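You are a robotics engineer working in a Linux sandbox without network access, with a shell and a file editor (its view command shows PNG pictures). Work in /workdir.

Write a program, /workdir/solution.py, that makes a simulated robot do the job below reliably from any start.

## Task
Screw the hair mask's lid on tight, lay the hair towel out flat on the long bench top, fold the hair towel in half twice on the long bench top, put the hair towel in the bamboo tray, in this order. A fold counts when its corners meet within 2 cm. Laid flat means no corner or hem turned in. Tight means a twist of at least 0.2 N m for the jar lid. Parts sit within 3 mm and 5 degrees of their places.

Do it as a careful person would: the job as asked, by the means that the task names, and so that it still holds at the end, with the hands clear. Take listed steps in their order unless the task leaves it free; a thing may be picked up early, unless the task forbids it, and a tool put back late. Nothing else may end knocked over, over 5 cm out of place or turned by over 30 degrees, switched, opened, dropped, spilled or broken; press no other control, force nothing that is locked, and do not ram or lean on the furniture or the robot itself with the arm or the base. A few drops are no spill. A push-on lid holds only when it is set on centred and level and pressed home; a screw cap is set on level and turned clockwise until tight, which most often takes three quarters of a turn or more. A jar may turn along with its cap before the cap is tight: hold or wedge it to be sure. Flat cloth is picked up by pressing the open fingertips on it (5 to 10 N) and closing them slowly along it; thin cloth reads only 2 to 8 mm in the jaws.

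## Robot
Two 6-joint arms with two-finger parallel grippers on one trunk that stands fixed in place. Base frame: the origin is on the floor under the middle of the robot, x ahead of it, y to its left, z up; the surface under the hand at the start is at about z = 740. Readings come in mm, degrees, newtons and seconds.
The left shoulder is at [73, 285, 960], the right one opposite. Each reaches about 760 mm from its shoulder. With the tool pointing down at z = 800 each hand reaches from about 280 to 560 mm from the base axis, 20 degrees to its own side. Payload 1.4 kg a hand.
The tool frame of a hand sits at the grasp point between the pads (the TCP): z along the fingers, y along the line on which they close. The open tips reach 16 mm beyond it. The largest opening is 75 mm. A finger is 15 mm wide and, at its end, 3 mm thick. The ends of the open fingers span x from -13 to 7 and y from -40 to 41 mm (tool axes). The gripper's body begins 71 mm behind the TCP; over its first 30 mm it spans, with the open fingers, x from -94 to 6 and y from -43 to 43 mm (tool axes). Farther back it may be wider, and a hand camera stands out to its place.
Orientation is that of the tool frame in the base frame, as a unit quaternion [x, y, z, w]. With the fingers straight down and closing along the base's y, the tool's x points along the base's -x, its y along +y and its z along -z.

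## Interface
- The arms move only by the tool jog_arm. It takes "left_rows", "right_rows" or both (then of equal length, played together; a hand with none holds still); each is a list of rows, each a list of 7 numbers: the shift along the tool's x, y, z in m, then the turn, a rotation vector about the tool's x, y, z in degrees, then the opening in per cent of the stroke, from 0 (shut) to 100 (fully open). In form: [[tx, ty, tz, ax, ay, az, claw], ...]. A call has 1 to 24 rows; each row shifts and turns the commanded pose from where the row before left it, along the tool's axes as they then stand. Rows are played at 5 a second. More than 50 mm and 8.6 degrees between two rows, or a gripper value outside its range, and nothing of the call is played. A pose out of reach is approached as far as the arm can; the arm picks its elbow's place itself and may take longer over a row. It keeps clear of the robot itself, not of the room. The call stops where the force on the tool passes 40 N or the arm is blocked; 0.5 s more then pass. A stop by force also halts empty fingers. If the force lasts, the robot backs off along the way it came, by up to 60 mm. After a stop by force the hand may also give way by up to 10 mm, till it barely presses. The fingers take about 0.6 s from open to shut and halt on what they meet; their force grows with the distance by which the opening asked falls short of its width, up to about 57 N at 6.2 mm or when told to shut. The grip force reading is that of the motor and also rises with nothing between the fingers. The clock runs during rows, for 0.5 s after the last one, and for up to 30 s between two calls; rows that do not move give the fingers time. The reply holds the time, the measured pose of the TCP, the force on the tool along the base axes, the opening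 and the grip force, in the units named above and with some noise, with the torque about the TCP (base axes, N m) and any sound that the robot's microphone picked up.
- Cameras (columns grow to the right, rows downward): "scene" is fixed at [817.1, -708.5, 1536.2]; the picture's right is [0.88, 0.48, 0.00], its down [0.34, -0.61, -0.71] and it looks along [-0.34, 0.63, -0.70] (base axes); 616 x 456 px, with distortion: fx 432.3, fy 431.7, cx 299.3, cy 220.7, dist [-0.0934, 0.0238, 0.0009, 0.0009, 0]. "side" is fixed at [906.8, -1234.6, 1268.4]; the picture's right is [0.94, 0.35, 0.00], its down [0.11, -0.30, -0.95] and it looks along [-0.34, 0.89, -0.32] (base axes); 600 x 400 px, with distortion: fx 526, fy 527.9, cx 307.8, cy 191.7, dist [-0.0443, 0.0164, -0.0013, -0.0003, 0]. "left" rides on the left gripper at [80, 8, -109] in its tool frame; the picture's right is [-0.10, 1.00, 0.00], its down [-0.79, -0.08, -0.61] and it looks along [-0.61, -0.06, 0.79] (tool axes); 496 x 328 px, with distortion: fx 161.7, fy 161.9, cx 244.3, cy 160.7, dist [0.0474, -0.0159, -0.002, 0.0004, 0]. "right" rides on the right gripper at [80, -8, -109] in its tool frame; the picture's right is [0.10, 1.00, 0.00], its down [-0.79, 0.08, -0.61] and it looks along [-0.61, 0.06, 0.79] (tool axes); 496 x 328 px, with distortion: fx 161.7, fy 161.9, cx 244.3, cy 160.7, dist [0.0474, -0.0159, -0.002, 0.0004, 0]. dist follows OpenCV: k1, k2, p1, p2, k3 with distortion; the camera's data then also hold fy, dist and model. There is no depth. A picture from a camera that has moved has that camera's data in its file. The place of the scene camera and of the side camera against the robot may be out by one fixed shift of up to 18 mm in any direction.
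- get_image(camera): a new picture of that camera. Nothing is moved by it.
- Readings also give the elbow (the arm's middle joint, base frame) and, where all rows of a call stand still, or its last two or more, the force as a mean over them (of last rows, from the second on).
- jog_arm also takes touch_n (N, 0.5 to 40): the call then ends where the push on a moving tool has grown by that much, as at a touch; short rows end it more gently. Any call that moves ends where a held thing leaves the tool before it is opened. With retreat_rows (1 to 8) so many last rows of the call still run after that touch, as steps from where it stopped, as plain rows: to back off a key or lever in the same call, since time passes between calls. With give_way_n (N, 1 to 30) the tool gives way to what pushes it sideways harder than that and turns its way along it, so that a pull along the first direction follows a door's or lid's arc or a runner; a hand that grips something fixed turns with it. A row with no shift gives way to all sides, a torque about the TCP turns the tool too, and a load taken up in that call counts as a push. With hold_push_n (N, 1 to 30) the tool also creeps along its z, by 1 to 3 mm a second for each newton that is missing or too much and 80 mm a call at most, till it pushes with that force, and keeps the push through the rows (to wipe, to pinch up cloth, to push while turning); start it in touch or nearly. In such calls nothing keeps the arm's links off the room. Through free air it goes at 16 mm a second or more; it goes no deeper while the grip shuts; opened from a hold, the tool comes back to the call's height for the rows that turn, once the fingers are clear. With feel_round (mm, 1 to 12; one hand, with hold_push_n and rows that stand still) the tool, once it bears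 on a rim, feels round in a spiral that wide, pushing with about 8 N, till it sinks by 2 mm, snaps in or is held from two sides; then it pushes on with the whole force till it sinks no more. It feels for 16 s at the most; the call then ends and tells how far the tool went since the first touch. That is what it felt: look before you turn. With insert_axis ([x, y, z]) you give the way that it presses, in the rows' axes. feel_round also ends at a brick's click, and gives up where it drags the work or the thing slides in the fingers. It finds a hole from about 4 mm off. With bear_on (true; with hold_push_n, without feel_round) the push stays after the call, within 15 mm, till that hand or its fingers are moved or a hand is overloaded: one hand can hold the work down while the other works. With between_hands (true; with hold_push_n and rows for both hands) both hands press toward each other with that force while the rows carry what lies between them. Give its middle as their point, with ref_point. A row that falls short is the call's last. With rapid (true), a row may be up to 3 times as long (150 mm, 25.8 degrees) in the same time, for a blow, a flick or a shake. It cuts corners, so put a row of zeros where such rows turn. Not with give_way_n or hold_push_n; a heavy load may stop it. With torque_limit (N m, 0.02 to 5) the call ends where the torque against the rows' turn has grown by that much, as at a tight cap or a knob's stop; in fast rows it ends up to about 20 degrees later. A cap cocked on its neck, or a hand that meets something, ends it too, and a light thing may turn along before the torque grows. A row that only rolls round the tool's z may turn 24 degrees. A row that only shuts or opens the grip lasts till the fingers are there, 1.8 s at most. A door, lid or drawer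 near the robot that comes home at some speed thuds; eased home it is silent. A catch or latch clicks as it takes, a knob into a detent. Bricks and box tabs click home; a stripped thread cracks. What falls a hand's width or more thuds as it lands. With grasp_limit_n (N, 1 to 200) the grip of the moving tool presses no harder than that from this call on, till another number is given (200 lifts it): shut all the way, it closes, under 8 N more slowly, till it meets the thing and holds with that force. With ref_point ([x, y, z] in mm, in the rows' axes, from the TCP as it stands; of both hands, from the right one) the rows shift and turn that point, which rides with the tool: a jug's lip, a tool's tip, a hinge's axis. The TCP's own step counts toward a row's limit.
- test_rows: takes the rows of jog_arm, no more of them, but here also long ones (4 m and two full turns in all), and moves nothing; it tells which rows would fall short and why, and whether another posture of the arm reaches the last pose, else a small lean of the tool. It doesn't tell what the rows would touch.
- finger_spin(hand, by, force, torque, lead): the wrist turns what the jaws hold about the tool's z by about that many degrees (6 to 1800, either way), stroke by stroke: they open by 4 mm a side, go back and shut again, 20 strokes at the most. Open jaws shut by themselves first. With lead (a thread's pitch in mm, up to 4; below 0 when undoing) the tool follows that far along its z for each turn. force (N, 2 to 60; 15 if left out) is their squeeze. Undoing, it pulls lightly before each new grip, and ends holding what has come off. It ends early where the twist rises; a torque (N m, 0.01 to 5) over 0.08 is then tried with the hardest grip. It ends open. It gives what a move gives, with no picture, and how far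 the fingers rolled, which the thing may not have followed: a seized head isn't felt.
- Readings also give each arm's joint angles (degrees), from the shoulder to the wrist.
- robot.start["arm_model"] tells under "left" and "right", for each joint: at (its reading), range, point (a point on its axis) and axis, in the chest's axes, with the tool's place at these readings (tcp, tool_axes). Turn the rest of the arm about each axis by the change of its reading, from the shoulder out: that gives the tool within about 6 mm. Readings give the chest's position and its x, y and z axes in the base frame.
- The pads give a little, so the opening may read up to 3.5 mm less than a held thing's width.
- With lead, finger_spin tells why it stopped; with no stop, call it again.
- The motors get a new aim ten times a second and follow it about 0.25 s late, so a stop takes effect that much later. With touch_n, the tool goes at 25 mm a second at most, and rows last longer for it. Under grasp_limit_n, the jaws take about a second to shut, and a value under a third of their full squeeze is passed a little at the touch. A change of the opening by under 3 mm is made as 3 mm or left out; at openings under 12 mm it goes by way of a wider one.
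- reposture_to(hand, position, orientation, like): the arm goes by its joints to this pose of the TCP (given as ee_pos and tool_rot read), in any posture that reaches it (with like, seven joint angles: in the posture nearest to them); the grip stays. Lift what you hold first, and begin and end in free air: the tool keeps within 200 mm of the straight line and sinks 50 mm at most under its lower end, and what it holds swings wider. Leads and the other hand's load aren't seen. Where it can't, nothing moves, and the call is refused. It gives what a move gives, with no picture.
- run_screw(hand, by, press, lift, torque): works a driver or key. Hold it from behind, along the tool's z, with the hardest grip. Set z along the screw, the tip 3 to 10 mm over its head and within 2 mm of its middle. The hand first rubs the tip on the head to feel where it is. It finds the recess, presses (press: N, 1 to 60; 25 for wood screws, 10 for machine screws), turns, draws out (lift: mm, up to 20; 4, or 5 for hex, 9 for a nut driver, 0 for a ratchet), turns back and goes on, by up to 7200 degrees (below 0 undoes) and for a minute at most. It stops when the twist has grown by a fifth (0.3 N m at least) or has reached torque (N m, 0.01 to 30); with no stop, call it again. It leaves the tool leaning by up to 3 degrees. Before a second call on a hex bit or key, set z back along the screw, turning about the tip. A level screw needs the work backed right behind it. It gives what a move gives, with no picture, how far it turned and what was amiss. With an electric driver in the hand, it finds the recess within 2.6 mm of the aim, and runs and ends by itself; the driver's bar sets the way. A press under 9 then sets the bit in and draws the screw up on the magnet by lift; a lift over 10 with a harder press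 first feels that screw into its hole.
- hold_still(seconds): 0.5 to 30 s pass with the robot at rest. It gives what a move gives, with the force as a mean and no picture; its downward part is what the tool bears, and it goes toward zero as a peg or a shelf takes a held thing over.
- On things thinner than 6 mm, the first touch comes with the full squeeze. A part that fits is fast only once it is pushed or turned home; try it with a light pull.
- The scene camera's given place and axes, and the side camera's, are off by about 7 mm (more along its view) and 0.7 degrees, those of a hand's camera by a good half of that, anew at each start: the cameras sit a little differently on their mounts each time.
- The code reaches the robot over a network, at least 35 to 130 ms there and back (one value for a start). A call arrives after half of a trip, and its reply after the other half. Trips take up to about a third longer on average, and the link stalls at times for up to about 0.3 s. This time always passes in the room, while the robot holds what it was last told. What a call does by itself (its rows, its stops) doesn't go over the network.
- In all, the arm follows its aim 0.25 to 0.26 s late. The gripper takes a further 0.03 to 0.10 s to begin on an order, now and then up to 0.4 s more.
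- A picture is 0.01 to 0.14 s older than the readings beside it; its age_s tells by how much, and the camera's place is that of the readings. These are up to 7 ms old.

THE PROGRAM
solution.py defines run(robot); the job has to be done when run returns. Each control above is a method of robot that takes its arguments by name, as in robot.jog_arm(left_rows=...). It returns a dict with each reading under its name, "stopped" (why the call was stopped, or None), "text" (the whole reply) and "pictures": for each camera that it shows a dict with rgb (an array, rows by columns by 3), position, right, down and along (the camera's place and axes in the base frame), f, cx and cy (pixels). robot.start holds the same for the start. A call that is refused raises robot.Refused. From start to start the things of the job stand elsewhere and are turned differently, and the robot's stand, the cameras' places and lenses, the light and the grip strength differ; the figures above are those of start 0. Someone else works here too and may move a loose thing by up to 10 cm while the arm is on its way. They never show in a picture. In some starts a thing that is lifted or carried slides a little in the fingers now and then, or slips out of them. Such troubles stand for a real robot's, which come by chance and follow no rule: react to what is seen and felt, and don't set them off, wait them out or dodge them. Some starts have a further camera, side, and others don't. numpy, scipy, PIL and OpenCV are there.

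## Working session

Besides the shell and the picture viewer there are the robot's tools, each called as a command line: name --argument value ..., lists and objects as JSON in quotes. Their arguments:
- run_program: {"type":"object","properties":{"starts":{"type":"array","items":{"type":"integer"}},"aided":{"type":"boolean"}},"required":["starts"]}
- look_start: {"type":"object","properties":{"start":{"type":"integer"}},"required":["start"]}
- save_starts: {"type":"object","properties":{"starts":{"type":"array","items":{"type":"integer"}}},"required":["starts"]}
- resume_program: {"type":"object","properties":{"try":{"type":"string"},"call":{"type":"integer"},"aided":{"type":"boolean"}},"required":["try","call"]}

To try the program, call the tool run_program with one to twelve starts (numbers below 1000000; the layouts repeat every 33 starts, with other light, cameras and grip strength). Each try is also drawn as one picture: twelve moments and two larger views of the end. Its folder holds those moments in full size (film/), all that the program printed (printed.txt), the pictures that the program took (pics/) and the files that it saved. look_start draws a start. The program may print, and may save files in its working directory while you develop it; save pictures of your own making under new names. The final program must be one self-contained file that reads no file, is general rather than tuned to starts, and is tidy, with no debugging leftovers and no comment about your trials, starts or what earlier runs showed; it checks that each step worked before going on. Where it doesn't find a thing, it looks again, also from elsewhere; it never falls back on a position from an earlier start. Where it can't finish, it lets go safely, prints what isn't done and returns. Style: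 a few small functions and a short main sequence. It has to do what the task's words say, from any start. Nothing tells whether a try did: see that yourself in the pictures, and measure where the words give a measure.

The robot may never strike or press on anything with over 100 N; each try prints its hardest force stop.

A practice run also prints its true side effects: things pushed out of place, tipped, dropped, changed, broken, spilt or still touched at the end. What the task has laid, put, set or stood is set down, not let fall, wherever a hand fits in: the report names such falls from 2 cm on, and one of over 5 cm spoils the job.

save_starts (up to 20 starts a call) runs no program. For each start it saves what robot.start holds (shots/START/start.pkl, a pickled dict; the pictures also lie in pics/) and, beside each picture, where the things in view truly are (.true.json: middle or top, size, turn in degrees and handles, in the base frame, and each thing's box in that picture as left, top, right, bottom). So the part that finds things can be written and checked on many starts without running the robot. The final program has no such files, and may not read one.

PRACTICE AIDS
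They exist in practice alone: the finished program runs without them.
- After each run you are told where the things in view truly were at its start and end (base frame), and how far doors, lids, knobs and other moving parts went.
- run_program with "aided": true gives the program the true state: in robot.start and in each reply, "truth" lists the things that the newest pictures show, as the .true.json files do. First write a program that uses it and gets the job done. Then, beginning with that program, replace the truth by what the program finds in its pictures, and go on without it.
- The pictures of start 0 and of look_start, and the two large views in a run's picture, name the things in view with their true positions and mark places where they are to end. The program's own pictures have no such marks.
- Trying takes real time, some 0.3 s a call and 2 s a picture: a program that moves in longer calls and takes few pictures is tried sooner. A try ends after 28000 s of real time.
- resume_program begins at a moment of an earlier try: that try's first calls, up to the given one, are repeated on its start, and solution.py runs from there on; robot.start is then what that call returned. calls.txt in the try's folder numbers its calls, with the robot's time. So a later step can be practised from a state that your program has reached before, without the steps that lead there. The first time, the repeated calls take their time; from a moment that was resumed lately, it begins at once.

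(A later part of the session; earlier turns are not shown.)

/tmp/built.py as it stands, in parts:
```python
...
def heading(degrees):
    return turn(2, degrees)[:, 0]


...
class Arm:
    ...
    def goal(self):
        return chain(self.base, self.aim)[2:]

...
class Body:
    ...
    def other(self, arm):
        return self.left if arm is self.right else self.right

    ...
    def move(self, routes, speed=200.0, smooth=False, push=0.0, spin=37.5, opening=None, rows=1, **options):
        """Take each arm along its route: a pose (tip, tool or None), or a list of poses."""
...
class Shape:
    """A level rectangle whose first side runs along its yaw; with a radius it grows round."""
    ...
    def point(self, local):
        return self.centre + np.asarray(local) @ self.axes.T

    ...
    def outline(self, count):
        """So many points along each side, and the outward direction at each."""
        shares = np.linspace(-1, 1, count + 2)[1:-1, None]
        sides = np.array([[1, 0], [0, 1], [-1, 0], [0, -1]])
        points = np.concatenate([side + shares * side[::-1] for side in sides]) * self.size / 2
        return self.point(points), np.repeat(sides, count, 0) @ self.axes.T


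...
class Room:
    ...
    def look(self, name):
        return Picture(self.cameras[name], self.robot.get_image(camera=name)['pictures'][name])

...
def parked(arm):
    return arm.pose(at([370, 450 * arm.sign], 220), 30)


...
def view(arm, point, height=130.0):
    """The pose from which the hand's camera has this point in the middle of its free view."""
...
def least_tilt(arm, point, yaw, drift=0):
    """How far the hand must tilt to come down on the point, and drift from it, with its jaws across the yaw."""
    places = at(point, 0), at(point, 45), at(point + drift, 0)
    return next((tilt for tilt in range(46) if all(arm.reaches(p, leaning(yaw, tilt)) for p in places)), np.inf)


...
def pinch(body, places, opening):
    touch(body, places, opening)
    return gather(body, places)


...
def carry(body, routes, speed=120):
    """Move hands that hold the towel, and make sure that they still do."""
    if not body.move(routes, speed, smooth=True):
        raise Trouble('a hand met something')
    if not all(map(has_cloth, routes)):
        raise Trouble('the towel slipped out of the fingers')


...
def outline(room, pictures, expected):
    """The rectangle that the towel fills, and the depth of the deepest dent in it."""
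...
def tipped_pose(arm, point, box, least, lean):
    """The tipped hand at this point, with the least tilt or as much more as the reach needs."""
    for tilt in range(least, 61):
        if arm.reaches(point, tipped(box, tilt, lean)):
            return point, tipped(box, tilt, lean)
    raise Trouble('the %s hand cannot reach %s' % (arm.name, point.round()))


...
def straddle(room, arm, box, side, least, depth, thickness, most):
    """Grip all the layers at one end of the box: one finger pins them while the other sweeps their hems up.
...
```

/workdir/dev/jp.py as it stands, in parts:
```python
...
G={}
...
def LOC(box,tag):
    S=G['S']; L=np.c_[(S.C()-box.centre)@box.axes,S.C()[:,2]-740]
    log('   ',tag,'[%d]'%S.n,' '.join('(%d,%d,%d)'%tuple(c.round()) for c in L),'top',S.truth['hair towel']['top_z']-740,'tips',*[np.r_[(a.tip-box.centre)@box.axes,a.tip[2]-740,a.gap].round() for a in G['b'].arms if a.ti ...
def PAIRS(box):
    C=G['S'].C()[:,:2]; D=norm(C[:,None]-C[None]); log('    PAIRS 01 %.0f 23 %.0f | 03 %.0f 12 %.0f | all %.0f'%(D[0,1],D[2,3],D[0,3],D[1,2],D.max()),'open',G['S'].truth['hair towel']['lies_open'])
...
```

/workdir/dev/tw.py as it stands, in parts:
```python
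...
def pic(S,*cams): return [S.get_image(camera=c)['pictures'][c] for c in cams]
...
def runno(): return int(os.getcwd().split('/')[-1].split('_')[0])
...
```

```bash
cd /workdir/dev; cat src/b_sight.py; cat tw.py; cat job_all.py
```

```text
# ------------------------------------------------------------------- cameras

class Camera:
    """A camera, fixed in the room or riding on an arm, with the error found in its mount."""

    def __init__(self, name, data, arm=None):
        self.name, self.arm, self.error = name, arm, np.zeros(6)
        self.place, self.axes = given_pose(data)
        if arm:
            tcp, tool = arm.read_pose
            self.place, self.axes = tool.T @ (self.place - tcp) - TIP, tool.T @ self.axes

    def adapt(self, pictures, bench):
        """Learn how warm and how bright the bench top looks to this camera."""
        points = grid(bench.centre, 800, 12).reshape(-1, 3)
        points = points[bench.outside(points) < 0]
        seen = np.concatenate([p.colours(p.pixels(points)) for p in pictures if p.camera is self])
        seen = seen[warmth(seen) > 0.05]
        self.wood, self.light = np.median(warmth(seen)), np.percentile(seen.sum(-1), 70)


def given_pose(data):
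    return np.array(data['position']), np.array([data['right'], data['down'], data['along']]).T


def warmth(rgb):
    """Above 0 for wood, about 0 for grey, well below 0 for the towel."""
    return (rgb[..., 0] - rgb[..., 2]) / (rgb.sum(-1) + 15)


# Corners of the parts of a hand that its own camera sees, in tool axes from the fingertips.
FINGER = np.array([[9, -1, 2], [9, 5, 2], [12, 25, -62], [12, 25, -95], [-35, -1, -85]])
PALM = np.array([[12, y, z] for y in (-44, 44) for z in (-79, -120)])


class Picture:
    def __init__(self, camera, data):
        self.camera = camera
        self.rgb = cv2.GaussianBlur(np.asarray(data['rgb'], np.float32), (0, 0), 0.6)
        self.focal = np.array([data['f'], data.get('fy', data['f'])])
        self.middle = np.array([data['cx'], data['cy']])
        self.dist = np.array(data.get('dist', np.zeros(5)), float)
        if camera.arm:
            place, axes = given_pose(data)
            tool = axes @ camera.axes.T
            self.read_tip = place - tool @ camera.place
            self.q = inverse(camera.arm.base, self.read_tip, tool)
        self.locate()
        self.hand = np.zeros(self.rgb.shape[:2], np.uint8)
        if camera.arm:
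            finger = FINGER + [0, camera.arm.gap / 2, 0]
            for part in finger, finger * [1, -1, 1], PALM:
                outline = self.pixels(self.tip + part @ self.tool.T).round().astype(np.int32)
                cv2.fillConvexPoly(self.hand, cv2.convexHull(outline), 1)

    def locate(self):
        camera, arm = self.camera, self.camera.arm
        self.tip, self.tool = chain(arm.base, self.q + arm.offset)[2:] if arm else (0, np.eye(3))
        self.place = self.tip + self.tool @ (camera.place + camera.error[:3])
        self.axes = self.tool @ camera.axes @ rotation(camera.error[3:])

    def distorted(self, xy):
        k1, k2, p1, p2 = self.dist[:4]
        square = (xy ** 2).sum(-1, keepdims=True)
        return (xy * (1 + k1 * square + k2 * square ** 2) + [p2, p1] * (square + 2 * xy ** 2)
                + 2 * np.array([p1, p2]) * xy.prod(-1, keepdims=True))

    def pixels(self, points):
        """Where points show; those out of view come far outside the picture."""
        local = (points - self.place) @ self.axes
        xy = local[..., :2] / np.maximum(local[..., 2:], 0.1 * norm(local)[..., None])
        inside = norm(xy)[..., None] < 1.85
        return np.where(inside, self.distorted(xy) * self.focal, -1e4) + self.middle

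    def local_rays(self, pixels):
        xy = seen = (pixels - self.middle) / self.focal
        for _ in range(6):
            xy = xy + seen - self.distorted(xy)
        return unit(np.concatenate([xy, np.ones_like(xy[..., :1])], -1))

    def rays(self, pixels):
        return self.local_rays(pixels) @ self.axes.T

    def colours(self, pixels):
        """The colours at these pixels, NaN outside the picture."""
        rows, columns = pixels[..., 1], pixels[..., 0]
        return np.stack([map_coordinates(plane, [rows, columns], order=1, cval=np.nan)
                         for plane in self.rgb.transpose(2, 0, 1)], -1)

    def tint(self, rgb):
        """Warmth beyond that of the bench top; NaN where the dark robot is in the way."""
        tint, light = warmth(rgb) - self.camera.wood, rgb.sum(-1) / self.camera.light
        hidden = (light < 0.15) | ((light < 0.5) & (abs(tint - GREY_TINT) < 0.065))
        return np.where(hidden, np.nan, tint)

    def tints(self, points):
        pixels = self.pixels(points)
        hidden = map_coordinates(self.hand, [pixels[..., 1], pixels[..., 0]], order=0)
        return np.where(hidden, np.nan, self.tint(self.colours(pixels)))

    def sharpness(self, points):
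        """Pixels for each square millimetre of a level surface at these points."""
        way = self.place - points
        return self.focal[0] ** 2 * abs(way[..., 2]) / norm(way) ** 3

    def edges(self, pixels, normal, feature, reach):
        """Near each pixel, where the feature falls most steeply along the normal, and how far."""
        steps = np.arange(-reach - 1.5, reach + 1.6, 0.5)
        line = pixels[:, None] + steps[:, None] * normal[:, None]
        along = normal[:, None, ::-1] * [1, -1]
        profile = feature(sum(self.colours(line + k * along) for k in (-1, 0, 1)) / 3)
        fall = np.nan_to_num(profile[:, :-4] - profile[:, 4:])
        best = fall[:, 1:-1].argmax(1)
        before, peak, after = (fall[np.arange(len(best)), best + k] for k in range(3))
        shift = steps[best + 3] + (after - before) / np.maximum(8 * peak - 4 * (before + after), 1e-9)
        clear = (np.maximum(before, after) <= peak) & (np.minimum(before, after) > 0)
        return pixels + shift[:, None] * normal, np.where(clear, peak, 0)

    def normals(self, points, outward):
        """In the picture, the outward direction of a level edge through each point."""
        pixels = self.pixels(points)
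        normal = unit(self.pixels(points + np.cross(UP, outward)) - pixels)[:, ::-1] * [1, -1]
        return normal * np.sign((normal * (self.pixels(points + outward) - pixels)).sum(1))[:, None]


# ------------------------------------------------------------ finding things

BENCH_SIZE, TRAY_SIZE, BOARD_SIZE = (810.0, 1400.0), (330.0, 220.0), (170.0, 80.0)
TRAY_HEIGHT, BOARD_HEIGHT = 30.0, 8.0
GREY_TINT, TRAY_TINT, TOWEL_TINT = -0.115, 0.08, -0.29


def grid(centre, half, step, height=0.0):
    """Points of a square on a level; the first index runs along x and the second along y."""
    steps = np.arange(-(half // step), half // step + 1) * step
    return at(centre, height) + np.stack(np.meshgrid(steps, steps, [0], indexing='ij'), -1)[:, :, 0]


class Shape:
    """A level rectangle whose first side runs along its yaw; with a radius it grows round."""

    def __init__(self, centre, yaw=0.0, size=(0, 0), height=0.0, radius=0.0):
        self.centre, self.yaw, self.size = at(centre, height), yaw, np.array(size, float)
        self.height, self.radius, self.axes = height, radius, turn(2, yaw)[:, :2]

    def point(self, local):
        return self.centre + np.asarray(local) @ self.axes.T

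    def outside(self, points):
        """How far points lie outside it; below 0 inside."""
        beyond = abs((points - self.centre) @ self.axes) - self.size / 2
        return norm(np.maximum(beyond, 0)) + np.minimum(beyond.max(-1), 0) - self.radius

    def outline(self, count):
        """So many points along each side, and the outward direction at each."""
        shares = np.linspace(-1, 1, count + 2)[1:-1, None]
        sides = np.array([[1, 0], [0, 1], [-1, 0], [0, -1]])
        points = np.concatenate([side + shares * side[::-1] for side in sides]) * self.size / 2
        return self.point(points), np.repeat(sides, count, 0) @ self.axes.T


def blend(pictures, points, vote, doubt=0.03):
    """The pictures' votes for these points, weighed by sharpness; 0 where none sees them."""
    votes = np.array([vote(picture, points) for picture in pictures])
    weights = np.array([p.sharpness(points) for p in pictures]) * ~np.isnan(votes)
    return (np.nansum(votes * weights, 0) / (weights.sum(0) + doubt)).astype(np.float32)


def match(votes, points, band, size=(0, 0), radius=0.0, allowed=True):
    """The shape with the most votes just inside its outline and the fewest just outside."""
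    step, height = points[1, 0, 0] - points[0, 0, 0], points[0, 0, 2] - BENCH_Z
    around = grid([0, 0], norm(np.array(size)) / 2 + radius + band, step)
    best = -np.inf, None
    for yaw in range(-90, 90, 2) if size[0] else [0]:
        outside = Shape([0, 0], yaw, size, radius=radius).outside(around)
        inner, outer = (np.clip(k * outside / step, 0, 1) * (abs(outside) < band) for k in (-1, 1))
        kernel = (inner / inner.sum() - outer / outer.sum()).astype(np.float32)
        score = cv2.filter2D(votes, -1, kernel, borderType=cv2.BORDER_CONSTANT) * allowed
        if score.max() > best[0]:
            best = score.max(), Shape(points.reshape(-1, 3)[score.argmax()], yaw, size, height, radius)
    return best


def like(tint):
    """A vote that is 1 for this tint, and -1 for the bench top and for what is far from both."""
    return lambda picture, points: np.clip(1.4 - 3 * abs(picture.tints(points) / tint - 1), -1, 1)


def find_bench(pictures):
    def wooden(picture, points):
        seen = picture.colours(picture.pixels(points))
        return np.where(seen.sum(-1) > 150, np.clip(warmth(seen) / 0.05 - 1.3, -1, 1), np.nan)

    points = grid([400, 100], 1600, 16)
    return match(blend(pictures, points, wooden, 0.003), points, 80, BENCH_SIZE)[1]


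def find_tray(pictures, bench):
    points = grid(bench.centre, 780, 5, 0.6 * TRAY_HEIGHT)
    votes = blend(pictures, points, like(TRAY_TINT))
    score, rough = match(votes, points, 30, TRAY_SIZE, allowed=bench.outside(points) < -80)
    return measure_tray(pictures, rough) if score > 0.5 else None


def measure_tray(pictures, rough):
    """The tray by its outline in the hands' pictures, or None if that is not near the rough place."""
    def moved(x):
        return Shape(rough.centre[:2] + x[:2], rough.yaw + x[2], TRAY_SIZE, TRAY_HEIGHT)

    def misfit(x):
        points = moved(x).outline(25)[0]
        return np.concatenate([x / 30] + [((picture.pixels(points - drop) - pixels) * normal).sum(1)[good]
                                          for picture, drop, pixels, normal, good in found])

    x = np.zeros(3)
    for reach in (14, 8, 4):
        (points, outward), found = moved(x).outline(25), []
        for picture in (picture for picture in pictures if picture.camera.arm):
            drop = (((picture.place - points) * outward).sum(1) > 0)[:, None] * TRAY_HEIGHT * UP
            normal = picture.normals(points - drop, outward)
            pixels, fall = picture.edges(picture.pixels(points - drop), normal, picture.tint, reach)
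            inner, outer = (picture.tint(picture.colours(pixels + k * normal)) for k in (-2.5, 2.5))
            good = (fall > 0.015) & (inner > TRAY_TINT / 2) & (abs(outer) < TRAY_TINT / 2)
            found.append((picture, drop, pixels, normal, good))
        x = least_squares(misfit, x, loss='soft_l1').x
    seen = sum(good.reshape(4, -1).sum(1) for *_, good in found)
    return moved(x) if min(seen[0] + seen[2], seen[1] + seen[3]) >= 10 else None


def find_board(pictures, bench, tray):
    """The board has the bench's colour, but it is paler and has sharp edges."""
    def paler(picture, points):
        seen = picture.colours(picture.pixels(points))
        wood = (abs(picture.tint(seen)) < 0.04).astype(np.float32)
        light = np.log(np.nan_to_num(seen.sum(-1)) + 1) * wood
        around = cv2.blur(light, (9, 9)) / (cv2.blur(wood, (9, 9)) + 1e-6)
        return np.where(wood > 0, np.clip((light - around) / 0.07, -1, 1), np.nan)

    points = grid([350, 0], 720, 3, BOARD_HEIGHT)
    votes = blend([picture for picture in pictures if picture.camera.arm], points, paler)
    votes *= (bench.outside(points) < -15) & (tray.outside(points) > 30)
    score, board = match(votes, points, 9, BOARD_SIZE)
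    return board if score > 0.4 else None


class Round:
    """A round thing: its tint and the rings (radius, height) that make its outline."""

    def __init__(self, name, tint, width, rings):
        self.name, self.tint, self.width, self.rings = name, tint, width, rings
        self.top_radius, self.height = rings[0]

    def search(self, pictures, near, half, allowed):
        """Its rough place within a square, or None."""
        points = grid(near, half, 3, self.height + 2)
        votes = blend(pictures, points, like(self.tint))
        score, shape = match(votes, points, 12, radius=self.top_radius, allowed=allowed(points))
        return at(shape.centre, 0) if score > 0.6 else None

    def measure(self, picture, foot):
        """The middle of its foot by its outline in one picture, or None."""
        circle = np.array([heading(angle) for angle in range(0, 360, 5)])
        normal, sign = circle[::2, :2], np.sign(self.tint)
        rings = np.concatenate([radius * circle + height * UP for radius, height in self.rings])
        for reach in (9, 5, 3):
            outline = rings[(picture.pixels(foot + rings) @ normal.T).argmax(0)]
            pixels, fall = picture.edges(picture.pixels(foot + outline), normal,
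                                         lambda rgb: sign * picture.tint(rgb), reach)
            inner = picture.tint(picture.colours(pixels - 2.5 * normal))
            outer = picture.tint(picture.colours(pixels + 2.5 * normal))
            good = (fall > 0.015) & (abs(inner / self.tint - 1) < 0.6) & (abs(outer) < 0.045)
            if good.sum() < 14:
                return None

            def misfit(shift):
                seen = picture.pixels(foot + flat(shift) + outline)
                return ((seen - pixels) * normal).sum(1)[good]

            foot = foot + flat(least_squares(misfit, [0, 0], loss='soft_l1').x)
        return foot


JAR = Round('jar', -0.07, 56, [(25, 56), (28, 44), (28, 40)])
LID = Round('lid', 0.12, 58, [(29, 14), (29, 0)])
CLOSED = Round('closed jar', 0.12, 58, [(29, 61), (29, 47)])


# --------------------------------------------------------------- calibration

# How far the joints (degrees), a camera's mount (mm, degrees) and the fingertips (mm) may be out.
ARM_DOUBT = np.array([1.5, 2.0, 2.0, 3.0, 3.0, 3.0, 2.5, 2.5, 2.5, 0.3, 0.3, 0.3])
TIP_DOUBT = 4.0
PLAY = 0.35


def bench_edges(picture, bench, reach):
    """Rays (camera axes) to the edges of the bench top, with each one's place on the outline."""
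    points, outward = bench.outline(70)
    normal = picture.normals(points, outward)
    pixels, fall = picture.edges(picture.pixels(points), normal, warmth, reach)
    inner, outer = (picture.colours(pixels + k * normal) for k in (-3, 3))
    good = ((fall > 0.02) & (warmth(inner) > 0.07) & (warmth(outer) < 0.6 * warmth(inner))
            & (warmth(outer) > -0.1) & (outer.sum(-1) > 0.5 * inner.sum(-1))
            & (((points - picture.place) * outward).sum(1) > 0))
    return np.flatnonzero(good), picture.local_rays(pixels[good])


def edge_misfit(picture, points, outward, rays, slack):
    """How far the rays miss the edges, less what the play in the joints explains."""
    planes = unit(np.cross(points - picture.place, np.cross(UP, outward))) @ picture.axes
    miss = (planes * rays).sum(1) * picture.focal[0]
    weight = 1 / np.sqrt(1 + abs(miss) / slack)
    lever = np.cross(rays, planes) * weight[:, None] * picture.focal[0] * np.radians(PLAY)
    play = np.linalg.solve(lever.T @ lever + np.eye(3), lever.T @ (weight * miss))
    return np.r_[weight * miss - lever @ play, play, (picture.tip - picture.read_tip) / TIP_DOUBT]


def calibrate(pictures, rough):
    """Fit the bench, the joints' offsets and the hand cameras' mounts to the bench's edges."""
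    cameras = list(dict.fromkeys(picture.camera for picture in pictures))

    def assume(x):
        for camera, errors in zip(cameras, x[3:].reshape(-1, 12) * ARM_DOUBT):
            camera.arm.offset, camera.error = errors[:6], errors[6:]
        for picture in pictures:
            picture.locate()
        return Shape(rough.centre[:2] + 10 * x[:2], rough.yaw + x[2], BENCH_SIZE)

    def misfit(x):
        points, outward = assume(x).outline(70)
        return np.concatenate([x[3:], x[:3] / 5] + [
            edge_misfit(picture, points[index], outward[index], rays, reach / 4)
            for picture, (index, rays) in zip(pictures, found)])

    x = np.zeros(3 + 12 * len(cameras))
    for reach in (24, 24, 14, 14, 7, 7, 4, 4, 4):
        bench = assume(x)
        found = [bench_edges(picture, bench, reach) for picture in pictures]
        misses = misfit(x)
        slopes = [(misfit(x + step) - misses) / 0.01 for step in 0.01 * np.eye(len(x))]
        x = x - np.linalg.lstsq(np.transpose(slopes), misses, rcond=None)[0]
    return assume(x)
from jp import *
import copy
def P(*x): return np.array(x,float)
def boot(robot,fresh=False):
    """Room, from a cached survey where there is one"""
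    S=Spy(robot); G['S']=S
    f='/workdir/dev/cache/%d.pkl'%startno()
    if not S.start.get('pictures') or 'left' not in S.start['pictures'] or 'right' not in S.start['pictures'] or 'left_ee_pos' not in S.start:
        r=S.hold_still(seconds=0.5); S.start=dict(r,pictures={c:S.get_image(camera=c)['pictures'][c] for c in ('scene','left','right')})
    room=Room(S)
    if os.path.exists(f) and not fresh:
        D=pickle.load(open(f,'rb'))
        for a in room.body.arms: a.offset=D['off'][a.name]
        room.body.update(room.body.reply)
        for a in room.body.arms: a.rest()
        for n,c in room.cameras.items(): c.error,c.wood,c.light=D['cam'][n]
        for k in('bench','tray','board','heap'): setattr(room,k,Shape(*D[k]))
    else:
        room.survey(); save(room)
    return S,room,room.body
def save(room):
    D=dict(off={a.name:a.offset for a in room.body.arms},cam={n:(c.error,c.wood,c.light) for n,c in room.cameras.items()})
    for k in('bench','tray','board','heap'): s=getattr(room,k); D[k]=(s.centre,s.yaw,s.size,s.height)
    pickle.dump(D,open('/workdir/dev/cache/%d.pkl'%startno(),'wb'))
def pic(S,*cams): return [S.get_image(camera=c)['pictures'][c] for c in cams]
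def ends(S):
    """corners as far-left, far-right, near-left, near-right of a roughly flat towel"""
    C=S.C(); pairs=sorted([(0,3),(1,2)],key=lambda p:-C[list(p),0].sum())
    return [k for p in pairs for k in sorted(p,key=lambda k:-C[k,1])]
def tpinch(b,T,opening=37,push=7,rows=8,h=50):
    """T: arm->(point,tool)"""
    for a in T: a.grip=opening
    b.move({a:(at(p,h),R) for a,(p,R) in T.items()})
    b.move({a:(p+UP*(8*np.sin(np.radians(tilt_of(R)))+5),R) for a,(p,R) in T.items()},speed=100)
    b.settle(list(T))
    b.set_grip({a:opening for a in T},2,push); b.set_grip({a:0 for a in T},rows,push)
def guard(job):
    def run(robot):
        try: job(*boot(robot))
        except Exception:
            import traceback; log('ERROR',*[l.strip()[-90:] for l in traceback.format_exc().split('\n') if 'File' in l or ': ' in l][-4:])
    return run
def runno(): return int(os.getcwd().split('/')[-1].split('_')[0])
def cbox(S,yaw):
    C=S.C(); return boxed(C,yaw)
def pairs(S,box,tag):
    """long-fold corner offsets in the box's frame: top minus bottom"""
    C=S.C(); out=[]
    for i,j in ((0,1),(2,3)):
        lo,hi=sorted((i,j),key=lambda k:C[k,2]); out.append('%s z%.0f'%(((C[hi]-C[lo])@box.axes).round(),C[hi,2]-740))
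    t=S.truth['hair towel']; log(tag,'[%d]'%S.n,*out,'open',t['lies_open'],'top',t['top_z']-740)
def side_places(room,box,v):
    """pinch places on the short hems, v from the middle, by each hand's own picture"""
    b=room.body; out={}
    b.move({a:view(a,box.point([0,200*a.sign]),200) for a in b.arms})
    for a in b.arms:
        pt=Patch(room,[room.look(a.name)],box.point([0,200*a.sign]),200,4)
        L=(pt.points-box.centre)@box.axes; end=L[:,1]*a.sign; m=end>np.percentile(end,99)-60
        lo,hi=L[m,0].min(),L[m,0].max(); mid=(lo+hi)/2; u=end[abs(L[:,0]-mid-v)<10].max()
        C=(G['S'].C()-box.centre)@box.axes; C=C[C[:,1]*a.sign>0]
        log('side',a.name,'%.0f %.0f u %.0f'%(lo,hi,u),'true',np.sort(C[:,0]).round(),C[:,1].round())
        out[a]=box.point([mid+v,(u-27)*a.sign])
    return out
def tsheet(S,yaw=15):
    """true frame of a flat towel"""
    C=S.C(); u=(C[0]+C[1]-C[2]-C[3]); u=u*np.sign(u[1]); return Shape(C.mean(0),bearing(u)-90,(WIDTH,LENGTH))
def way(b,box,half,yaw,*stops):
    return {a:[a.pose(at(box.point([x,half*a.sign]),h),0,yaw=yaw) for x,h in stops] for a in b.arms}
def loc(S,box,tag):
    L=np.c_[(S.C()-box.centre)@box.axes,S.C()[:,2]-740]; log(tag,'[%d]'%S.n,' '.join('(%d,%d,%d)'%tuple(c.round()) for c in L),'top',S.truth['hair towel']['top_z']-740,'tips',*[np.r_[(a.tip-box.centre)@box.axes,a.tip[2]-740,a.gap].round() for a in G['b'].arms])
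def rolled(a,p,yaw,pitch=0): return a.pose(p,pitch,np.clip(wrap(yaw-bearing(p-a.base)),-100,100))
def way(b,box,half,yaw,*stops):
    return {a:[rolled(a,at(box.point([x,half*a.sign]),h),yaw) for x,h in stops] for a in b.arms}
def end_corners(room,a,box):
    """the two corners at this hand's end, by its own picture, in the box's frame"""
    p=room.look(a.name); pt=Patch(room,[p],box.point([0,200*a.sign]),200,4)
    L=(pt.points-box.centre)@box.axes*[1,a.sign]; end=np.percentile(L[:,1],99.5); m=L[:,1]>end-40
    lo,hi=np.percentile(L[m,0],[0.3,99.7]); mid=(lo+hi)/2
    side=[L[(abs(L[:,0]-mid-k*50)<15),1].max() for k in(-1,1)]
    C=(G['S'].C()-box.centre)@box.axes; C=C[C[:,1]*a.sign>0]
    log('  end',a.name,'%.0f %.0f mid %.1f u'%(lo,hi,mid),np.round(side),'true',np.sort(C[:,0]).round(),C[:,1].round())
    return mid,np.mean(side)
def rolled(a,p,yaw,pitch=0):
    """jaws across the yaw as nearly as the roll allows"""
    for tilt in sorted(range(-20,90),key=lambda t:abs(t-pitch)):
        roll=0
        for _ in range(4): roll=np.clip(roll+wrap(yaw-yaw_of(a.posed(p,tilt,0,roll))),-111,111)
        tool=a.posed(p,tilt,0,roll)
        if a.reaches(p,tool): return p,tool
    raise Trouble('no reach %s'%p)
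def way(b,box,half,*stops):
    return {a:[rolled(a,at(box.point([x,half*a.sign]),h),box.yaw-90*a.sign) for x,h in stops] for a in b.arms}
def swung(b,box,half,tools,*stops):
    out={}
    for a in b.arms:
        out[a]=[]
        for x,h,lean in stops:
            p=at(box.point([x,half*a.sign]),h)
            for extra in range(0,60,2):
                tool=rotation(-(lean+extra)*box.axes[:,1])@tools[a]
                if a.reaches(p,tool): break
            else: raise Trouble('no reach %s %s'%(a.name,(x,h,lean)))
            out[a].append((p,tool))
    return out
def swing1(a,box,tool,axis,*stops):
    """stops: x,y,h,lean about the box's axis"""
    out=[]
    for x,y,h,lean in stops:
        p=at(box.point([x,y]),h)
        for extra in range(0,60,2):
            t=rotation(lean*box.axes[:,axis]); t=rotation(-extra*(t@tool)[:,1])@t@tool
            if a.reaches(p,t): break
        else: raise Trouble('no reach %s %s'%(a.name,(x,y,h,lean)))
        if extra: log('  extra',extra,x,y,h)
        out.append((p,t))
    return {a:out}
def strip_box(S):
    C=S.C(); u=(C[0]+C[1]-C[2]-C[3]); u=u*np.sign(u[1]); yaw=bearing(u)-90
    return Shape(C.mean(0)-62*heading(yaw),yaw,(124,LENGTH))
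def seen(room,a,box,tag=''):
    pt=Patch(room,[room.look(a.name)],box.centre,260,6); L=(pt.points-box.centre)@box.axes
    m=abs(L[:,0])<30; c=abs(L[:,1])<60
    log('  seen',tag,'u',L[m,1].min().round(),L[m,1].max().round(),'v',L[c,0].min().round(),L[c,0].max().round()); return (L[c,0].min()+L[c,0].max())/2,(L[m,1].min()+L[m,1].max())/2
def leaned(arm, point, tool, toward, least=0):
    for lean in range(least, 75, 2):
        turned = rotation(lean * np.cross(toward, UP)) @ tool
        if arm.reaches(point, turned): return point, turned
    raise Trouble('no reach %s'%point)
def low_look(S,room,box,tag):
    """left hand looks at the open end from low down"""
    b=room.body; a=b.left; a.grip=75
    b.move({b.right:parked(b.right),a:a.pose(at(box.point([30,150]),90),20,yaw=box.yaw-90)})
    b.move({a:a.pose(at(box.point([30,140]),25),42,yaw=box.yaw-90)}); pic(S,'left'); LOC(box,tag)
    b.move({a:a.pose(at(box.point([30,150]),90),20,yaw=box.yaw-90)})
import sys; sys.path.insert(0,'/workdir/dev')
import dv,jp,traceback
def run(robot):
    S=dv.Spy(robot); jp.G['S']=S
    init=dv.Room.__init__
    def made(room,r): init(room,r); jp.G['b']=room.body
    dv.Room.__init__=made
    try: dv.run(S)
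    except Exception: dv.log('ERROR',*[l.strip()[-90:] for l in traceback.format_exc().split('\n') if 'File' in l or ': ' in l][-4:])
    dv.log('END',S.n,'t %.0f'%S.t)
```

```bash
cd /workdir; ls runs | tail -14; ls runs/062_start13; cat runs/062_start13/solution.py 2>/dev/null | head -60; cat dev/jp.py; cat dev/ed.py; cat dev/lg.sh
```

```text
055_start13
056_start13
057_start13
058_start13
059_start13
060_start13
061_start13
062_start13
063_start40
063_start41
063_start42
063_start44
063_start45
063_start47
calls.txt
film
film.png
log.txt
pics
printed.txt
solution.py
import sys; sys.path.insert(0,'/workdir/dev')
from tw import *
V={60:75,61:30,62:-15}
@guard
def run(S,room,b):
    G['b']=b; room.places={JAR:np.array([250,-560,740.])}; room.slack=30
    pic(S,'right'); C=S.C(); box=Shape(C[0]-62*heading(15)-115*heading(105),15,(131,218))
    a=b.left; a.grip=75; dv.GRIP_DEPTH=52.; L=V[runno()]
    b.move({b.right:parked(b.right),a:view(a,box.centre,200)})
    box=outline(room,[room.look('left')],box)[0]; box=Shape(box.centre,box.yaw,(131,218)); log(L,box.centre,box.yaw,box.size); LOC(box,'start'); PAIRS(box)
    tilt,inside=straddle(room,a,box,1,0,62,10,30); log(tilt,inside)
    start=a.goal()[0]; out=box.axes[:,1]
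    def route(*stops): 
        R=[tipped_pose(a,at(start+y*out,h),box,tilt,l) for y,h,l in stops]; log('tilts',[round(np.degrees(np.arcsin(t[:,2]@box.axes[:,0]))) for p,t in R]); return {a:R}
    carry(b,route((-2,30,30),(-16,120,30),(-36,235,30),(-120,235,L),(-180,235,L))); pic(S,'left','scene'); LOC(box,'up')
    carry(b,route((-180,187,L),(-125,160,L)),100); pic(S,'left'); LOC(box,'touched')
    carry(b,route((-55,95,(L+30)/2),(-15,36,30),(0,20,30)),100); pic(S,'left'); LOC(box,'over')
    b.move(route((27,20,30)),opening=70,rows=8); b.move(route((27,110,30)),speed=120)
    b.move({a:view(a,box.centre,200)}); log(outline(room,[room.look('left')],box)[0].size); LOC(box,'end'); PAIRS(box)
from dv import *
import dv
N={JAR:'hair mask jar',LID:'jar lid',CLOSED:'hair mask jar'}
G={}
def ERR(t,s): return None if s is None or s is False else (s-G['S'].T(N[t]))[:2]
def REL(tag,a,t):
    S=G['S']; T=S.truth[N[t]]; log(tag,t.name,'gap',a.gap,'obj-tip',S.T(N[t])-a.tip,'tilt',T['tilt'],'tip',a.tip-[0,0,740],'miss',a.tip-a.goal()[0])
dv.ERR=ERR; dv.REL=REL
def LJ(tag,a,more=''):
    S=G['S']; j,l=S.truth['hair mask jar'],S.truth['jar lid']
    log(tag,'[%d]'%S.n,'lid-jar',S.T('jar lid')-S.T('hair mask jar'),'tilts',l['tilt'],j['tilt'],'yaws',l['yaw'],j['yaw'],'jar-tip',(j['centre']-a.tip)[:2],'tip',a.tip-[0,0,740],'roll %.1f'%a.q[5],'Tz %.2f'%a.torque[2],'gap',a.gap,more)
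dv.LJ=LJ
def NEAR(p):
    C=G['S'].C(); i=norm((C-p)[:,:2]).argmin(); return 'corner %d off %s z %.0f'%(i,(C[i]-p)[:2],C[i,2]-740)
def TW(tag): G['S'].tw(tag)
dv.NEAR=NEAR; dv.TW=TW
dv.G=G
def LOC(box,tag):
    S=G['S']; L=np.c_[(S.C()-box.centre)@box.axes,S.C()[:,2]-740]
    log('   ',tag,'[%d]'%S.n,' '.join('(%d,%d,%d)'%tuple(c.round()) for c in L),'top',S.truth['hair towel']['top_z']-740,'tips',*[np.r_[(a.tip-box.centre)@box.axes,a.tip[2]-740,a.gap].round() for a in G['b'].arms if a.tip[2]<940 or a.grip==0])
def PAIRS(box):
    C=G['S'].C()[:,:2]; D=norm(C[:,None]-C[None]); log('    PAIRS 01 %.0f 23 %.0f | 03 %.0f 12 %.0f | all %.0f'%(D[0,1],D[2,3],D[0,3],D[1,2],D.max()),'open',G['S'].truth['hair towel']['lies_open'])
def PIC(a): G['S'].get_image(camera=a.name)
def TRAYERR(t):
    T=G['S'].truth.get('bamboo tray')
    return None if t is None or T is None else np.r_[(t.centre-T['centre'])[:2],wrap(t.yaw-T['yaw'],90)]
dv.LOC,dv.PAIRS,dv.PIC,dv.TRAYERR=LOC,PAIRS,PIC,TRAYERR
def sub(p,a,b,cnt=1):
    s=open(p).read(); assert a in s,(p,a[:50]); open(p,'w').write(s.replace(a,b) if cnt==0 else s.replace(a,b,cnt))
def between(p,a,z,b):
    s=open(p).read(); i=s.index(a); j=s.index(z,i) if z else len(s); open(p,'w').write(s[:i]+b+s[j:])
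A,B,C,D,E,F,G=['/workdir/dev/src/'+n for n in('a_core.py','b_sight.py','c_room.py','d_jar.py','e_towel.py','f_fold.py','g_main.py')]
#!/bin/bash
# lg.sh RUN [grep pattern]
for d in /workdir/runs/$(printf %03d $1)_*; do echo "== ${d##*_}"; grep -E "${2:-.}" $d/log.txt | cut -c1-${3:-200}; done
```

```bash
cd /workdir; cat dev/dv.py; cat dev/t_reach.py | head -80; nproc
```

```text
"""development harness: loads src pieces, logs to a file, keeps truth"""
import glob,os,sys,time,pickle
for _f in sorted(glob.glob('/workdir/dev/src/*.py')):
    exec(compile(open(_f).read(),_f,'exec'))
np.set_printoptions(precision=1,suppress=True,linewidth=220)
def startno(): return int(os.getcwd().split('start')[-1].split('_')[0])
_log=[None]
def log(*a):
    if _log[0] is None: _log[0]=open('log.txt','a')
    print(*a,file=_log[0],flush=True)
class Spy:
    def __init__(s,robot):
        s.r=robot; s.start=robot.start; s.Refused=robot.Refused; s.truth={}; s.n=0; s.last=0; s.t=0; s.note(robot.start); s.t0=time.time()
    def note(s,r):
        if 'time_s' not in r and 'pictures' not in r: return r
        for t in r.get('truth') or []:
            s.truth[t['name']]=t
            if t['name'] in('bamboo tray','jar board'):
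                was=s.__dict__.setdefault('was',{}).setdefault(t['name'],t['centre'])
                if norm(np.array(was)-t['centre'])>2.5: log('   MOVED',s.n,t['name'],np.array(t['centre'])-was); s.was[t['name']]=t['centre']
        s.t=r.get('time_s',s.t)
        if r.get('stopped'): log('   STOP',s.n,r['stopped'][:80])
        for line in (r.get('text') or '').split('\n'):
            m=re.search(r'(\w+) hand out of reach[^(]*\((.*?);',line)
            if m and (m.group(1),m.group(2)[6:])!=getattr(s,'last',0): log('   SHORT',s.n,*m.groups())
            if m: s.last=(m.group(1),m.group(2)[6:])
        for k in r:
            if 'sound' in k or 'short' in k or 'heard' in k: log('   NOTE',s.n,k,r[k])
        return r
    def __getattr__(s,k):
        def f(**a):
            s.n+=1; return s.note(getattr(s.r,k)(**a))
        return f
    def T(s,n): return np.array(s.truth[n]['centre'])
    def C(s): return np.array(s.truth['hair towel']['own_corners'])
    def tw(s,tag=''):
        t=s.truth['hair towel']; log('%s [%d t%.0f r%.0f]'%(tag,s.n,s.t,time.time()-s.t0),'towel',' '.join('(%d,%d,%d)'%(c[0],c[1],c[2]-740) for c in t['own_corners']),t['lies_open'],'top',t['top_z']-740)
"""reach of the folds and the carry on every layout, on the kinematic stand-in with ideal sight"""
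from t_site import *; from fake import Fake; import dv,pickle,traceback
for n in 'log LOC PAIRS PIC TW TRAYERR'.split(): setattr(dv,n,lambda *a:None)
dv.G={}
sites=pickle.load(open('/workdir/dev/cache/sites.pkl','rb'))
st=pickle.load(open('/workdir/shots/13/start.pkl','rb'))
dv.towel_end=lambda room,arm,box,side:(-box.size[0]/2-2,box.size[0]/2,side*box.size[1]/2)
dv.outline=lambda room,p,e:(e,0)
dv.hem_ends=lambda room,hem,side:{a:hem.centre+hem.axes*[side,1]@[-9,191*a.sign] for a in room.body.arms}
want=list(map(int,sys.argv[2:])); dx=float(sys.argv[1])
for k,r in rooms():
    if want and k not in want: continue
    F=Fake(st); F.hold=4; r.body=b=Body(F); r.look=lambda n:None; r.follow_tray=lambda p:None; r.slack=9; r.robot=F
    c,y=sites[k]; box=Shape(c+dx*heading(y),y,(WIDTH,LENGTH)); out=[]; rec=[]
    play=b.play
    def spy(paths,**o):
        for a,p in paths.items(): rec.extend((a,q) for q,g in p)
        return play(paths,**o)
    b.play=spy
    dv.log=lambda *a: out.append('draw %d'%a[1]) if a[0]=='draw nearer' else out.append('%s t%d D%d'%(a[1][0],a[3],a[5])) if a[0].startswith('  plan') else out.append('bench %s %s'%(a[1].round(),a[2][:6:2])) if a[0].startswith('  bench') else None
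    try:
        b.move({a:view(a,box.point([0,170*a.sign]),170) for a in b.arms}); rec.clear()
        s=fold_lengthwise(r,box); out.append('yaw %d'%(s.yaw-box.yaw)); out.append('strip %s tray %.0f board %.0f'%(((s.centre-box.centre)@box.axes).round(),s.outside(r.tray.outline(20)[0]).min(),s.outside(r.board.outline(20)[0]).min()))
        p=fold_across(r,s,1); p=square_up(r,p,1); n=len(rec)
        tw=dv.tray_way
        def t2(*a):
            P,pl=tw(*a); 'turned' in out[-1] or out.append('turned %.0f shift %.0f r0 %.0f x0 %.0f lean %.0f roll %.0f'%(wrap(pl.yaw+90-r.tray.yaw,180),(pl.centre-r.tray.centre)@pl.axes[:,1],norm(flat(P[0][0]-b.left.base)),P[0][0][0],np.degrees(np.arcsin(P[-2][1][:,2]@pl.axes[:,1])),inverse(b.left.base,*P[0])[5])); return P,pl
        dv.tray_way=t2
        try: put_in_tray(r,p,1)
        finally: dv.tray_way=tw
        out.append('leeway %.1f t %.0f'%(min(a.leeway(q) for a,q in rec),F.t))
    except Trouble as e: out.append('TROUBLE %s in %s'%(e,[f.name for f in traceback.extract_tb(e.__traceback__)][1:3]))
    print(k,*out,flush=True)
2
```

```bash
cd /workdir; cat > solution.py <<'EOF'
import sys; sys.path.insert(0,'/workdir/dev')
from tw import *
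@guard
def run(S,room,b):
    G['b']=b; room.places={CLOSED:np.array([250,-560,740.])}; room.slack=30
    pic(S,'right'); C=S.C(); box=Shape(C[0]-62*heading(15)-115*heading(105),15,(131,218))
    a=b.left; a.grip=75; dv.GRIP_DEPTH=62.; V=runno()
    b.move({b.right:parked(b.right),a:view(a,box.centre,200)})
    for rep in range(2):
        box=outline(room,[room.look('left')],box)[0]; log('seen',box.centre,box.yaw,box.size); sz=box.size; box=Shape(box.centre,box.yaw,(131,sz[1])); LOC(box,'start'); PAIRS(box)
        out=-box.axes[:,1]
        if V==64:
            tilt,inside=straddle(room,a,box,-1,0,42,10,20); L=-20
        else:
            tilt=least_tilt(a,box.point([0,-sz[1]/2+40]),box.yaw); L=0
            pinch(b,{a:(box.point([0,-sz[1]/2+40]),box.yaw,np.zeros(3))},66)
        pic(S,'left'); LOC(box,'held')
        start=a.goal()[0]
        def route(*stops): return {a:[tipped_pose(a,at(start+y*out,h),box,tilt,l) for y,h,l in stops]}
        carry(b,route((-2,30,L),(-16,120,L),(-36,245,L),(-120,245,L),(-190,245,L))); pic(S,'left','scene'); LOC(box,'up')
        carry(b,route((-190,200,L),(-135,172,L)),100); pic(S,'left'); LOC(box,'touched')
        carry(b,route((-60,100,L),(-15,36,L),(0,20,L)),100); pic(S,'left'); LOC(box,'over')
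        b.move(route((20*(V==64),20,L)),opening=60,rows=8); b.move(route((20*(V==64),110,L)),speed=120)
        b.move({a:view(a,box.centre,200)})
    log(outline(room,[room.look('left')],box)[0].size); LOC(box,'end'); PAIRS(box)
EOF
```

```text
(no output)
```

resume_program --try "runs/057_start13" --call 170 --aided true

```text
start 13: the program ran to its end; ended at 236 s after 7 calls; force stops 0; side effects: none; picture: runs/064_start13/film.png
truly, at the start (base frame, mm): hair mask jar middle [363.0, -487.0, 768.0], turned 156.0 degrees; jar lid middle [368.0, -353.0, 753.0], turned -7.0 degrees; hair towel middle [632.0, -355.0, 760.0], its own corners [[559.0, -262.0, 743.0], [686.0, -261.0, 743.0], [757.0, -326.0, 752.0], [597.0, -461.0, 750.0]], 28% lying open; long bench top top [635.0, 135.0, 740.0], turned -90.0 degrees; towel basket top [472.0, 290.0, 745.0], turned -104.0 degrees; jar board middle [343.0, -277.0, 744.0], turned -111.0 degrees; bamboo tray middle [472.0, 290.0, 755.0], turned -104.0 degrees
truly, at the end (base frame, mm): hair mask jar middle [363.0, -487.0, 768.0], turned 156.0 degrees; jar lid middle [368.0, -354.0, 753.0], turned -7.0 degrees; hair towel middle [474.0, -46.0, 752.0], its own corners [[508.0, 66.0, 743.0], [516.0, 62.0, 745.0], [514.0, 77.0, 749.0], [523.0, 54.0, 764.0]], 27% lying open; long bench top top [635.0, 135.0, 740.0], turned -90.0 degrees; towel basket top [472.0, 290.0, 745.0], turned -104.0 degrees; jar board middle [343.0, -277.0, 744.0], turned -111.0 degrees; bamboo tray middle [472.0, 290.0, 755.0], turned -104.0 degrees
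```

resume_program --try "runs/057_start13" --call 170 --aided true

```text
start 13: the program ran to its end; ended at 248 s after 17 calls; force stops 0; side effects: hair towel is still touched; picture: runs/065_start13/film.png
truly, at the start (base frame, mm): hair mask jar middle [363.0, -487.0, 768.0], turned 156.0 degrees; jar lid middle [368.0, -353.0, 753.0], turned -7.0 degrees; hair towel middle [632.0, -355.0, 760.0], its own corners [[559.0, -262.0, 743.0], [686.0, -261.0, 743.0], [757.0, -326.0, 752.0], [597.0, -461.0, 750.0]], 28% lying open; long bench top top [635.0, 135.0, 740.0], turned -90.0 degrees; towel basket top [472.0, 290.0, 745.0], turned -104.0 degrees; jar board middle [343.0, -277.0, 744.0], turned -111.0 degrees; bamboo tray middle [472.0, 290.0, 755.0], turned -104.0 degrees
truly, at the end (base frame, mm): hair mask jar middle [363.0, -487.0, 768.0], turned 156.0 degrees; jar lid middle [368.0, -354.0, 753.0], turned -7.0 degrees; hair towel middle [475.0, -57.0, 753.0], its own corners [[513.0, 52.0, 743.0], [521.0, 48.0, 745.0], [518.0, 62.0, 749.0], [528.0, 36.0, 764.0]], 24% lying open; long bench top top [635.0, 135.0, 740.0], turned -90.0 degrees; towel basket top [472.0, 290.0, 745.0], turned -104.0 degrees; jar board middle [343.0, -277.0, 744.0], turned -111.0 degrees; bamboo tray middle [472.0, 290.0, 755.0], turned -104.0 degrees
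```

```bash
cd /workdir; bash dev/lg.sh 64; bash dev/lg.sh 65
```

```text
== start13
seen [470.1 -62.3 740. ] 9.940573692321777 [149.5 248.6]
    start [7] (60,120,3) (67,115,5) (67,130,9) (72,105,24) top 35.0 tips [-20.  39. 199.  75.]
    PAIRS 01 9 23 25 | 03 19 12 15 | all 25 open 0.27
ERROR File "solution.py", line 13, in run File "/workdir/dev/src/f_fold.py", line 191, in straddle File "/workdir/dev/src/f_fold.py", line 179, in sweep dv.Trouble: the left hand cannot reach the towe
== start13
seen [470.1 -62.3 740. ] 9.940573692321777 [149.5 248.6]
    start [7] (60,120,3) (67,115,5) (67,130,9) (72,105,24) top 35.0 tips [-20.  39. 199.  75.]
    PAIRS 01 9 23 25 | 03 19 12 15 | all 25 open 0.27
pinch [('left', 9.2, 40)]
    held [17] (62,105,3) (69,100,5) (69,114,9) (74,87,24) top 44.0 tips [  4. -77.  14.   9.]
ERROR File "solution.py", line 19, in route route(*stops): return {a:[tipped_pose(a,at(start+y*out,h),box,tilt,l) for y,h,l in stops]} File "/workdir/dev/src/f_fold.py", line 164, in tipped_pose TypeE
```

```bash
cd /workdir; cat > solution.py <<'EOF'
import sys; sys.path.insert(0,'/workdir/dev')
from tw import *
@guard
def run(S,room,b):
    G['b']=b; room.places={CLOSED:np.array([250,-560,740.])}; room.slack=30
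    pic(S,'right'); C=S.C(); box=Shape(C[0]-62*heading(15)-115*heading(105),15,(131,218))
    V=runno(); a=b.right; a.grip=75; dv.GRIP_DEPTH=62.
    b.move({b.other(a):parked(b.other(a)),a:view(a,box.centre,200)})
    for rep in range(2):
        box=outline(room,[room.look(a.name)],box)[0]; log('seen',box.centre,box.yaw,box.size); sz=box.size; box=Shape(box.centre,box.yaw,(131,sz[1])); LOC(box,'start'); PAIRS(box)
        out=-box.axes[:,1]
        if V==66:
            tilt,inside=straddle(room,a,box,-1,0,42,10,20); L=-20
        else:
            tilt=least_tilt(a,box.point([0,-sz[1]/2+40]),box.yaw); L=0
            pinch(b,{a:(box.point([0,-sz[1]/2+40]),box.yaw,np.zeros(3))},60)
        pic(S,a.name); LOC(box,'held')
        start=a.goal()[0]
        def route(*stops): return {a:[tipped_pose(a,at(start+y*out,h),box,tilt,l) for y,h,l in stops]}
        carry(b,route((-2,30,L),(-16,120,L),(-36,245,L),(-120,245,L),(-190,245,L))); pic(S,a.name,'scene'); LOC(box,'up')
        carry(b,route((-190,200,L),(-135,172,L)),100); pic(S,a.name); LOC(box,'touched')
        carry(b,route((-60,100,L),(-15,36,L),(0,20,L)),100); pic(S,a.name); LOC(box,'over')
        b.move(route((20*(V==66),20,L)),opening=60,rows=8); b.move(route((20*(V==66),110,L)),speed=120)
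        b.move({a:view(a,box.centre,200)})
    log(outline(room,[room.look(a.name)],box)[0].size); LOC(box,'end'); PAIRS(box)
EOF
```

```text
(no output)
```

resume_program --try "runs/057_start13" --call 170 --aided true

```text
start 13: the program ran to its end; ended at 300 s after 57 calls; force stops 0; side effects: none; picture: runs/066_start13/film.png
truly, at the start (base frame, mm): hair mask jar middle [363.0, -487.0, 768.0], turned 156.0 degrees; jar lid middle [368.0, -353.0, 753.0], turned -7.0 degrees; hair towel middle [632.0, -355.0, 760.0], its own corners [[559.0, -262.0, 743.0], [686.0, -261.0, 743.0], [757.0, -326.0, 752.0], [597.0, -461.0, 750.0]], 28% lying open; long bench top top [635.0, 135.0, 740.0], turned -90.0 degrees; towel basket top [472.0, 290.0, 745.0], turned -104.0 degrees; jar board middle [343.0, -277.0, 744.0], turned -111.0 degrees; bamboo tray middle [472.0, 290.0, 755.0], turned -104.0 degrees
truly, at the end (base frame, mm): hair mask jar middle [363.0, -487.0, 768.0], turned 156.0 degrees; jar lid middle [368.0, -354.0, 753.0], turned -7.0 degrees; hair towel middle [498.0, -34.0, 755.0], its own corners [[567.0, -16.0, 743.0], [579.0, 48.0, 743.0], [568.0, 60.0, 748.0], [573.0, 43.0, 757.0]], 24% lying open; long bench top top [635.0, 135.0, 740.0], turned -90.0 degrees; towel basket top [472.0, 290.0, 745.0], turned -104.0 degrees; bamboo tray middle [472.0, 290.0, 755.0], turned -104.0 degrees; jar board middle [343.0, -277.0, 744.0], turned -111.0 degrees
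```

resume_program --try "runs/057_start13" --call 170 --aided true

```text
start 13: the program ran to its end; ended at 310 s after 51 calls; force stops 0; side effects: none; picture: runs/067_start13/film.png
truly, at the start (base frame, mm): hair mask jar middle [363.0, -487.0, 768.0], turned 156.0 degrees; jar lid middle [368.0, -353.0, 753.0], turned -7.0 degrees; hair towel middle [632.0, -355.0, 760.0], its own corners [[559.0, -262.0, 743.0], [686.0, -261.0, 743.0], [757.0, -326.0, 752.0], [597.0, -461.0, 750.0]], 28% lying open; long bench top top [635.0, 135.0, 740.0], turned -90.0 degrees; towel basket top [472.0, 290.0, 745.0], turned -104.0 degrees; jar board middle [343.0, -277.0, 744.0], turned -111.0 degrees; bamboo tray middle [472.0, 290.0, 755.0], turned -104.0 degrees
truly, at the end (base frame, mm): hair mask jar middle [363.0, -487.0, 768.0], turned 156.0 degrees; jar lid middle [368.0, -354.0, 753.0], turned -7.0 degrees; hair towel middle [484.0, -71.0, 757.0], its own corners [[564.0, -34.0, 743.0], [556.0, 18.0, 743.0], [545.0, 23.0, 749.0], [554.0, 15.0, 756.0]], 23% lying open; long bench top top [635.0, 135.0, 740.0], turned -90.0 degrees; towel basket top [472.0, 290.0, 745.0], turned -104.0 degrees; bamboo tray middle [472.0, 290.0, 755.0], turned -104.0 degrees; jar board middle [343.0, -277.0, 744.0], turned -111.0 degrees
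```

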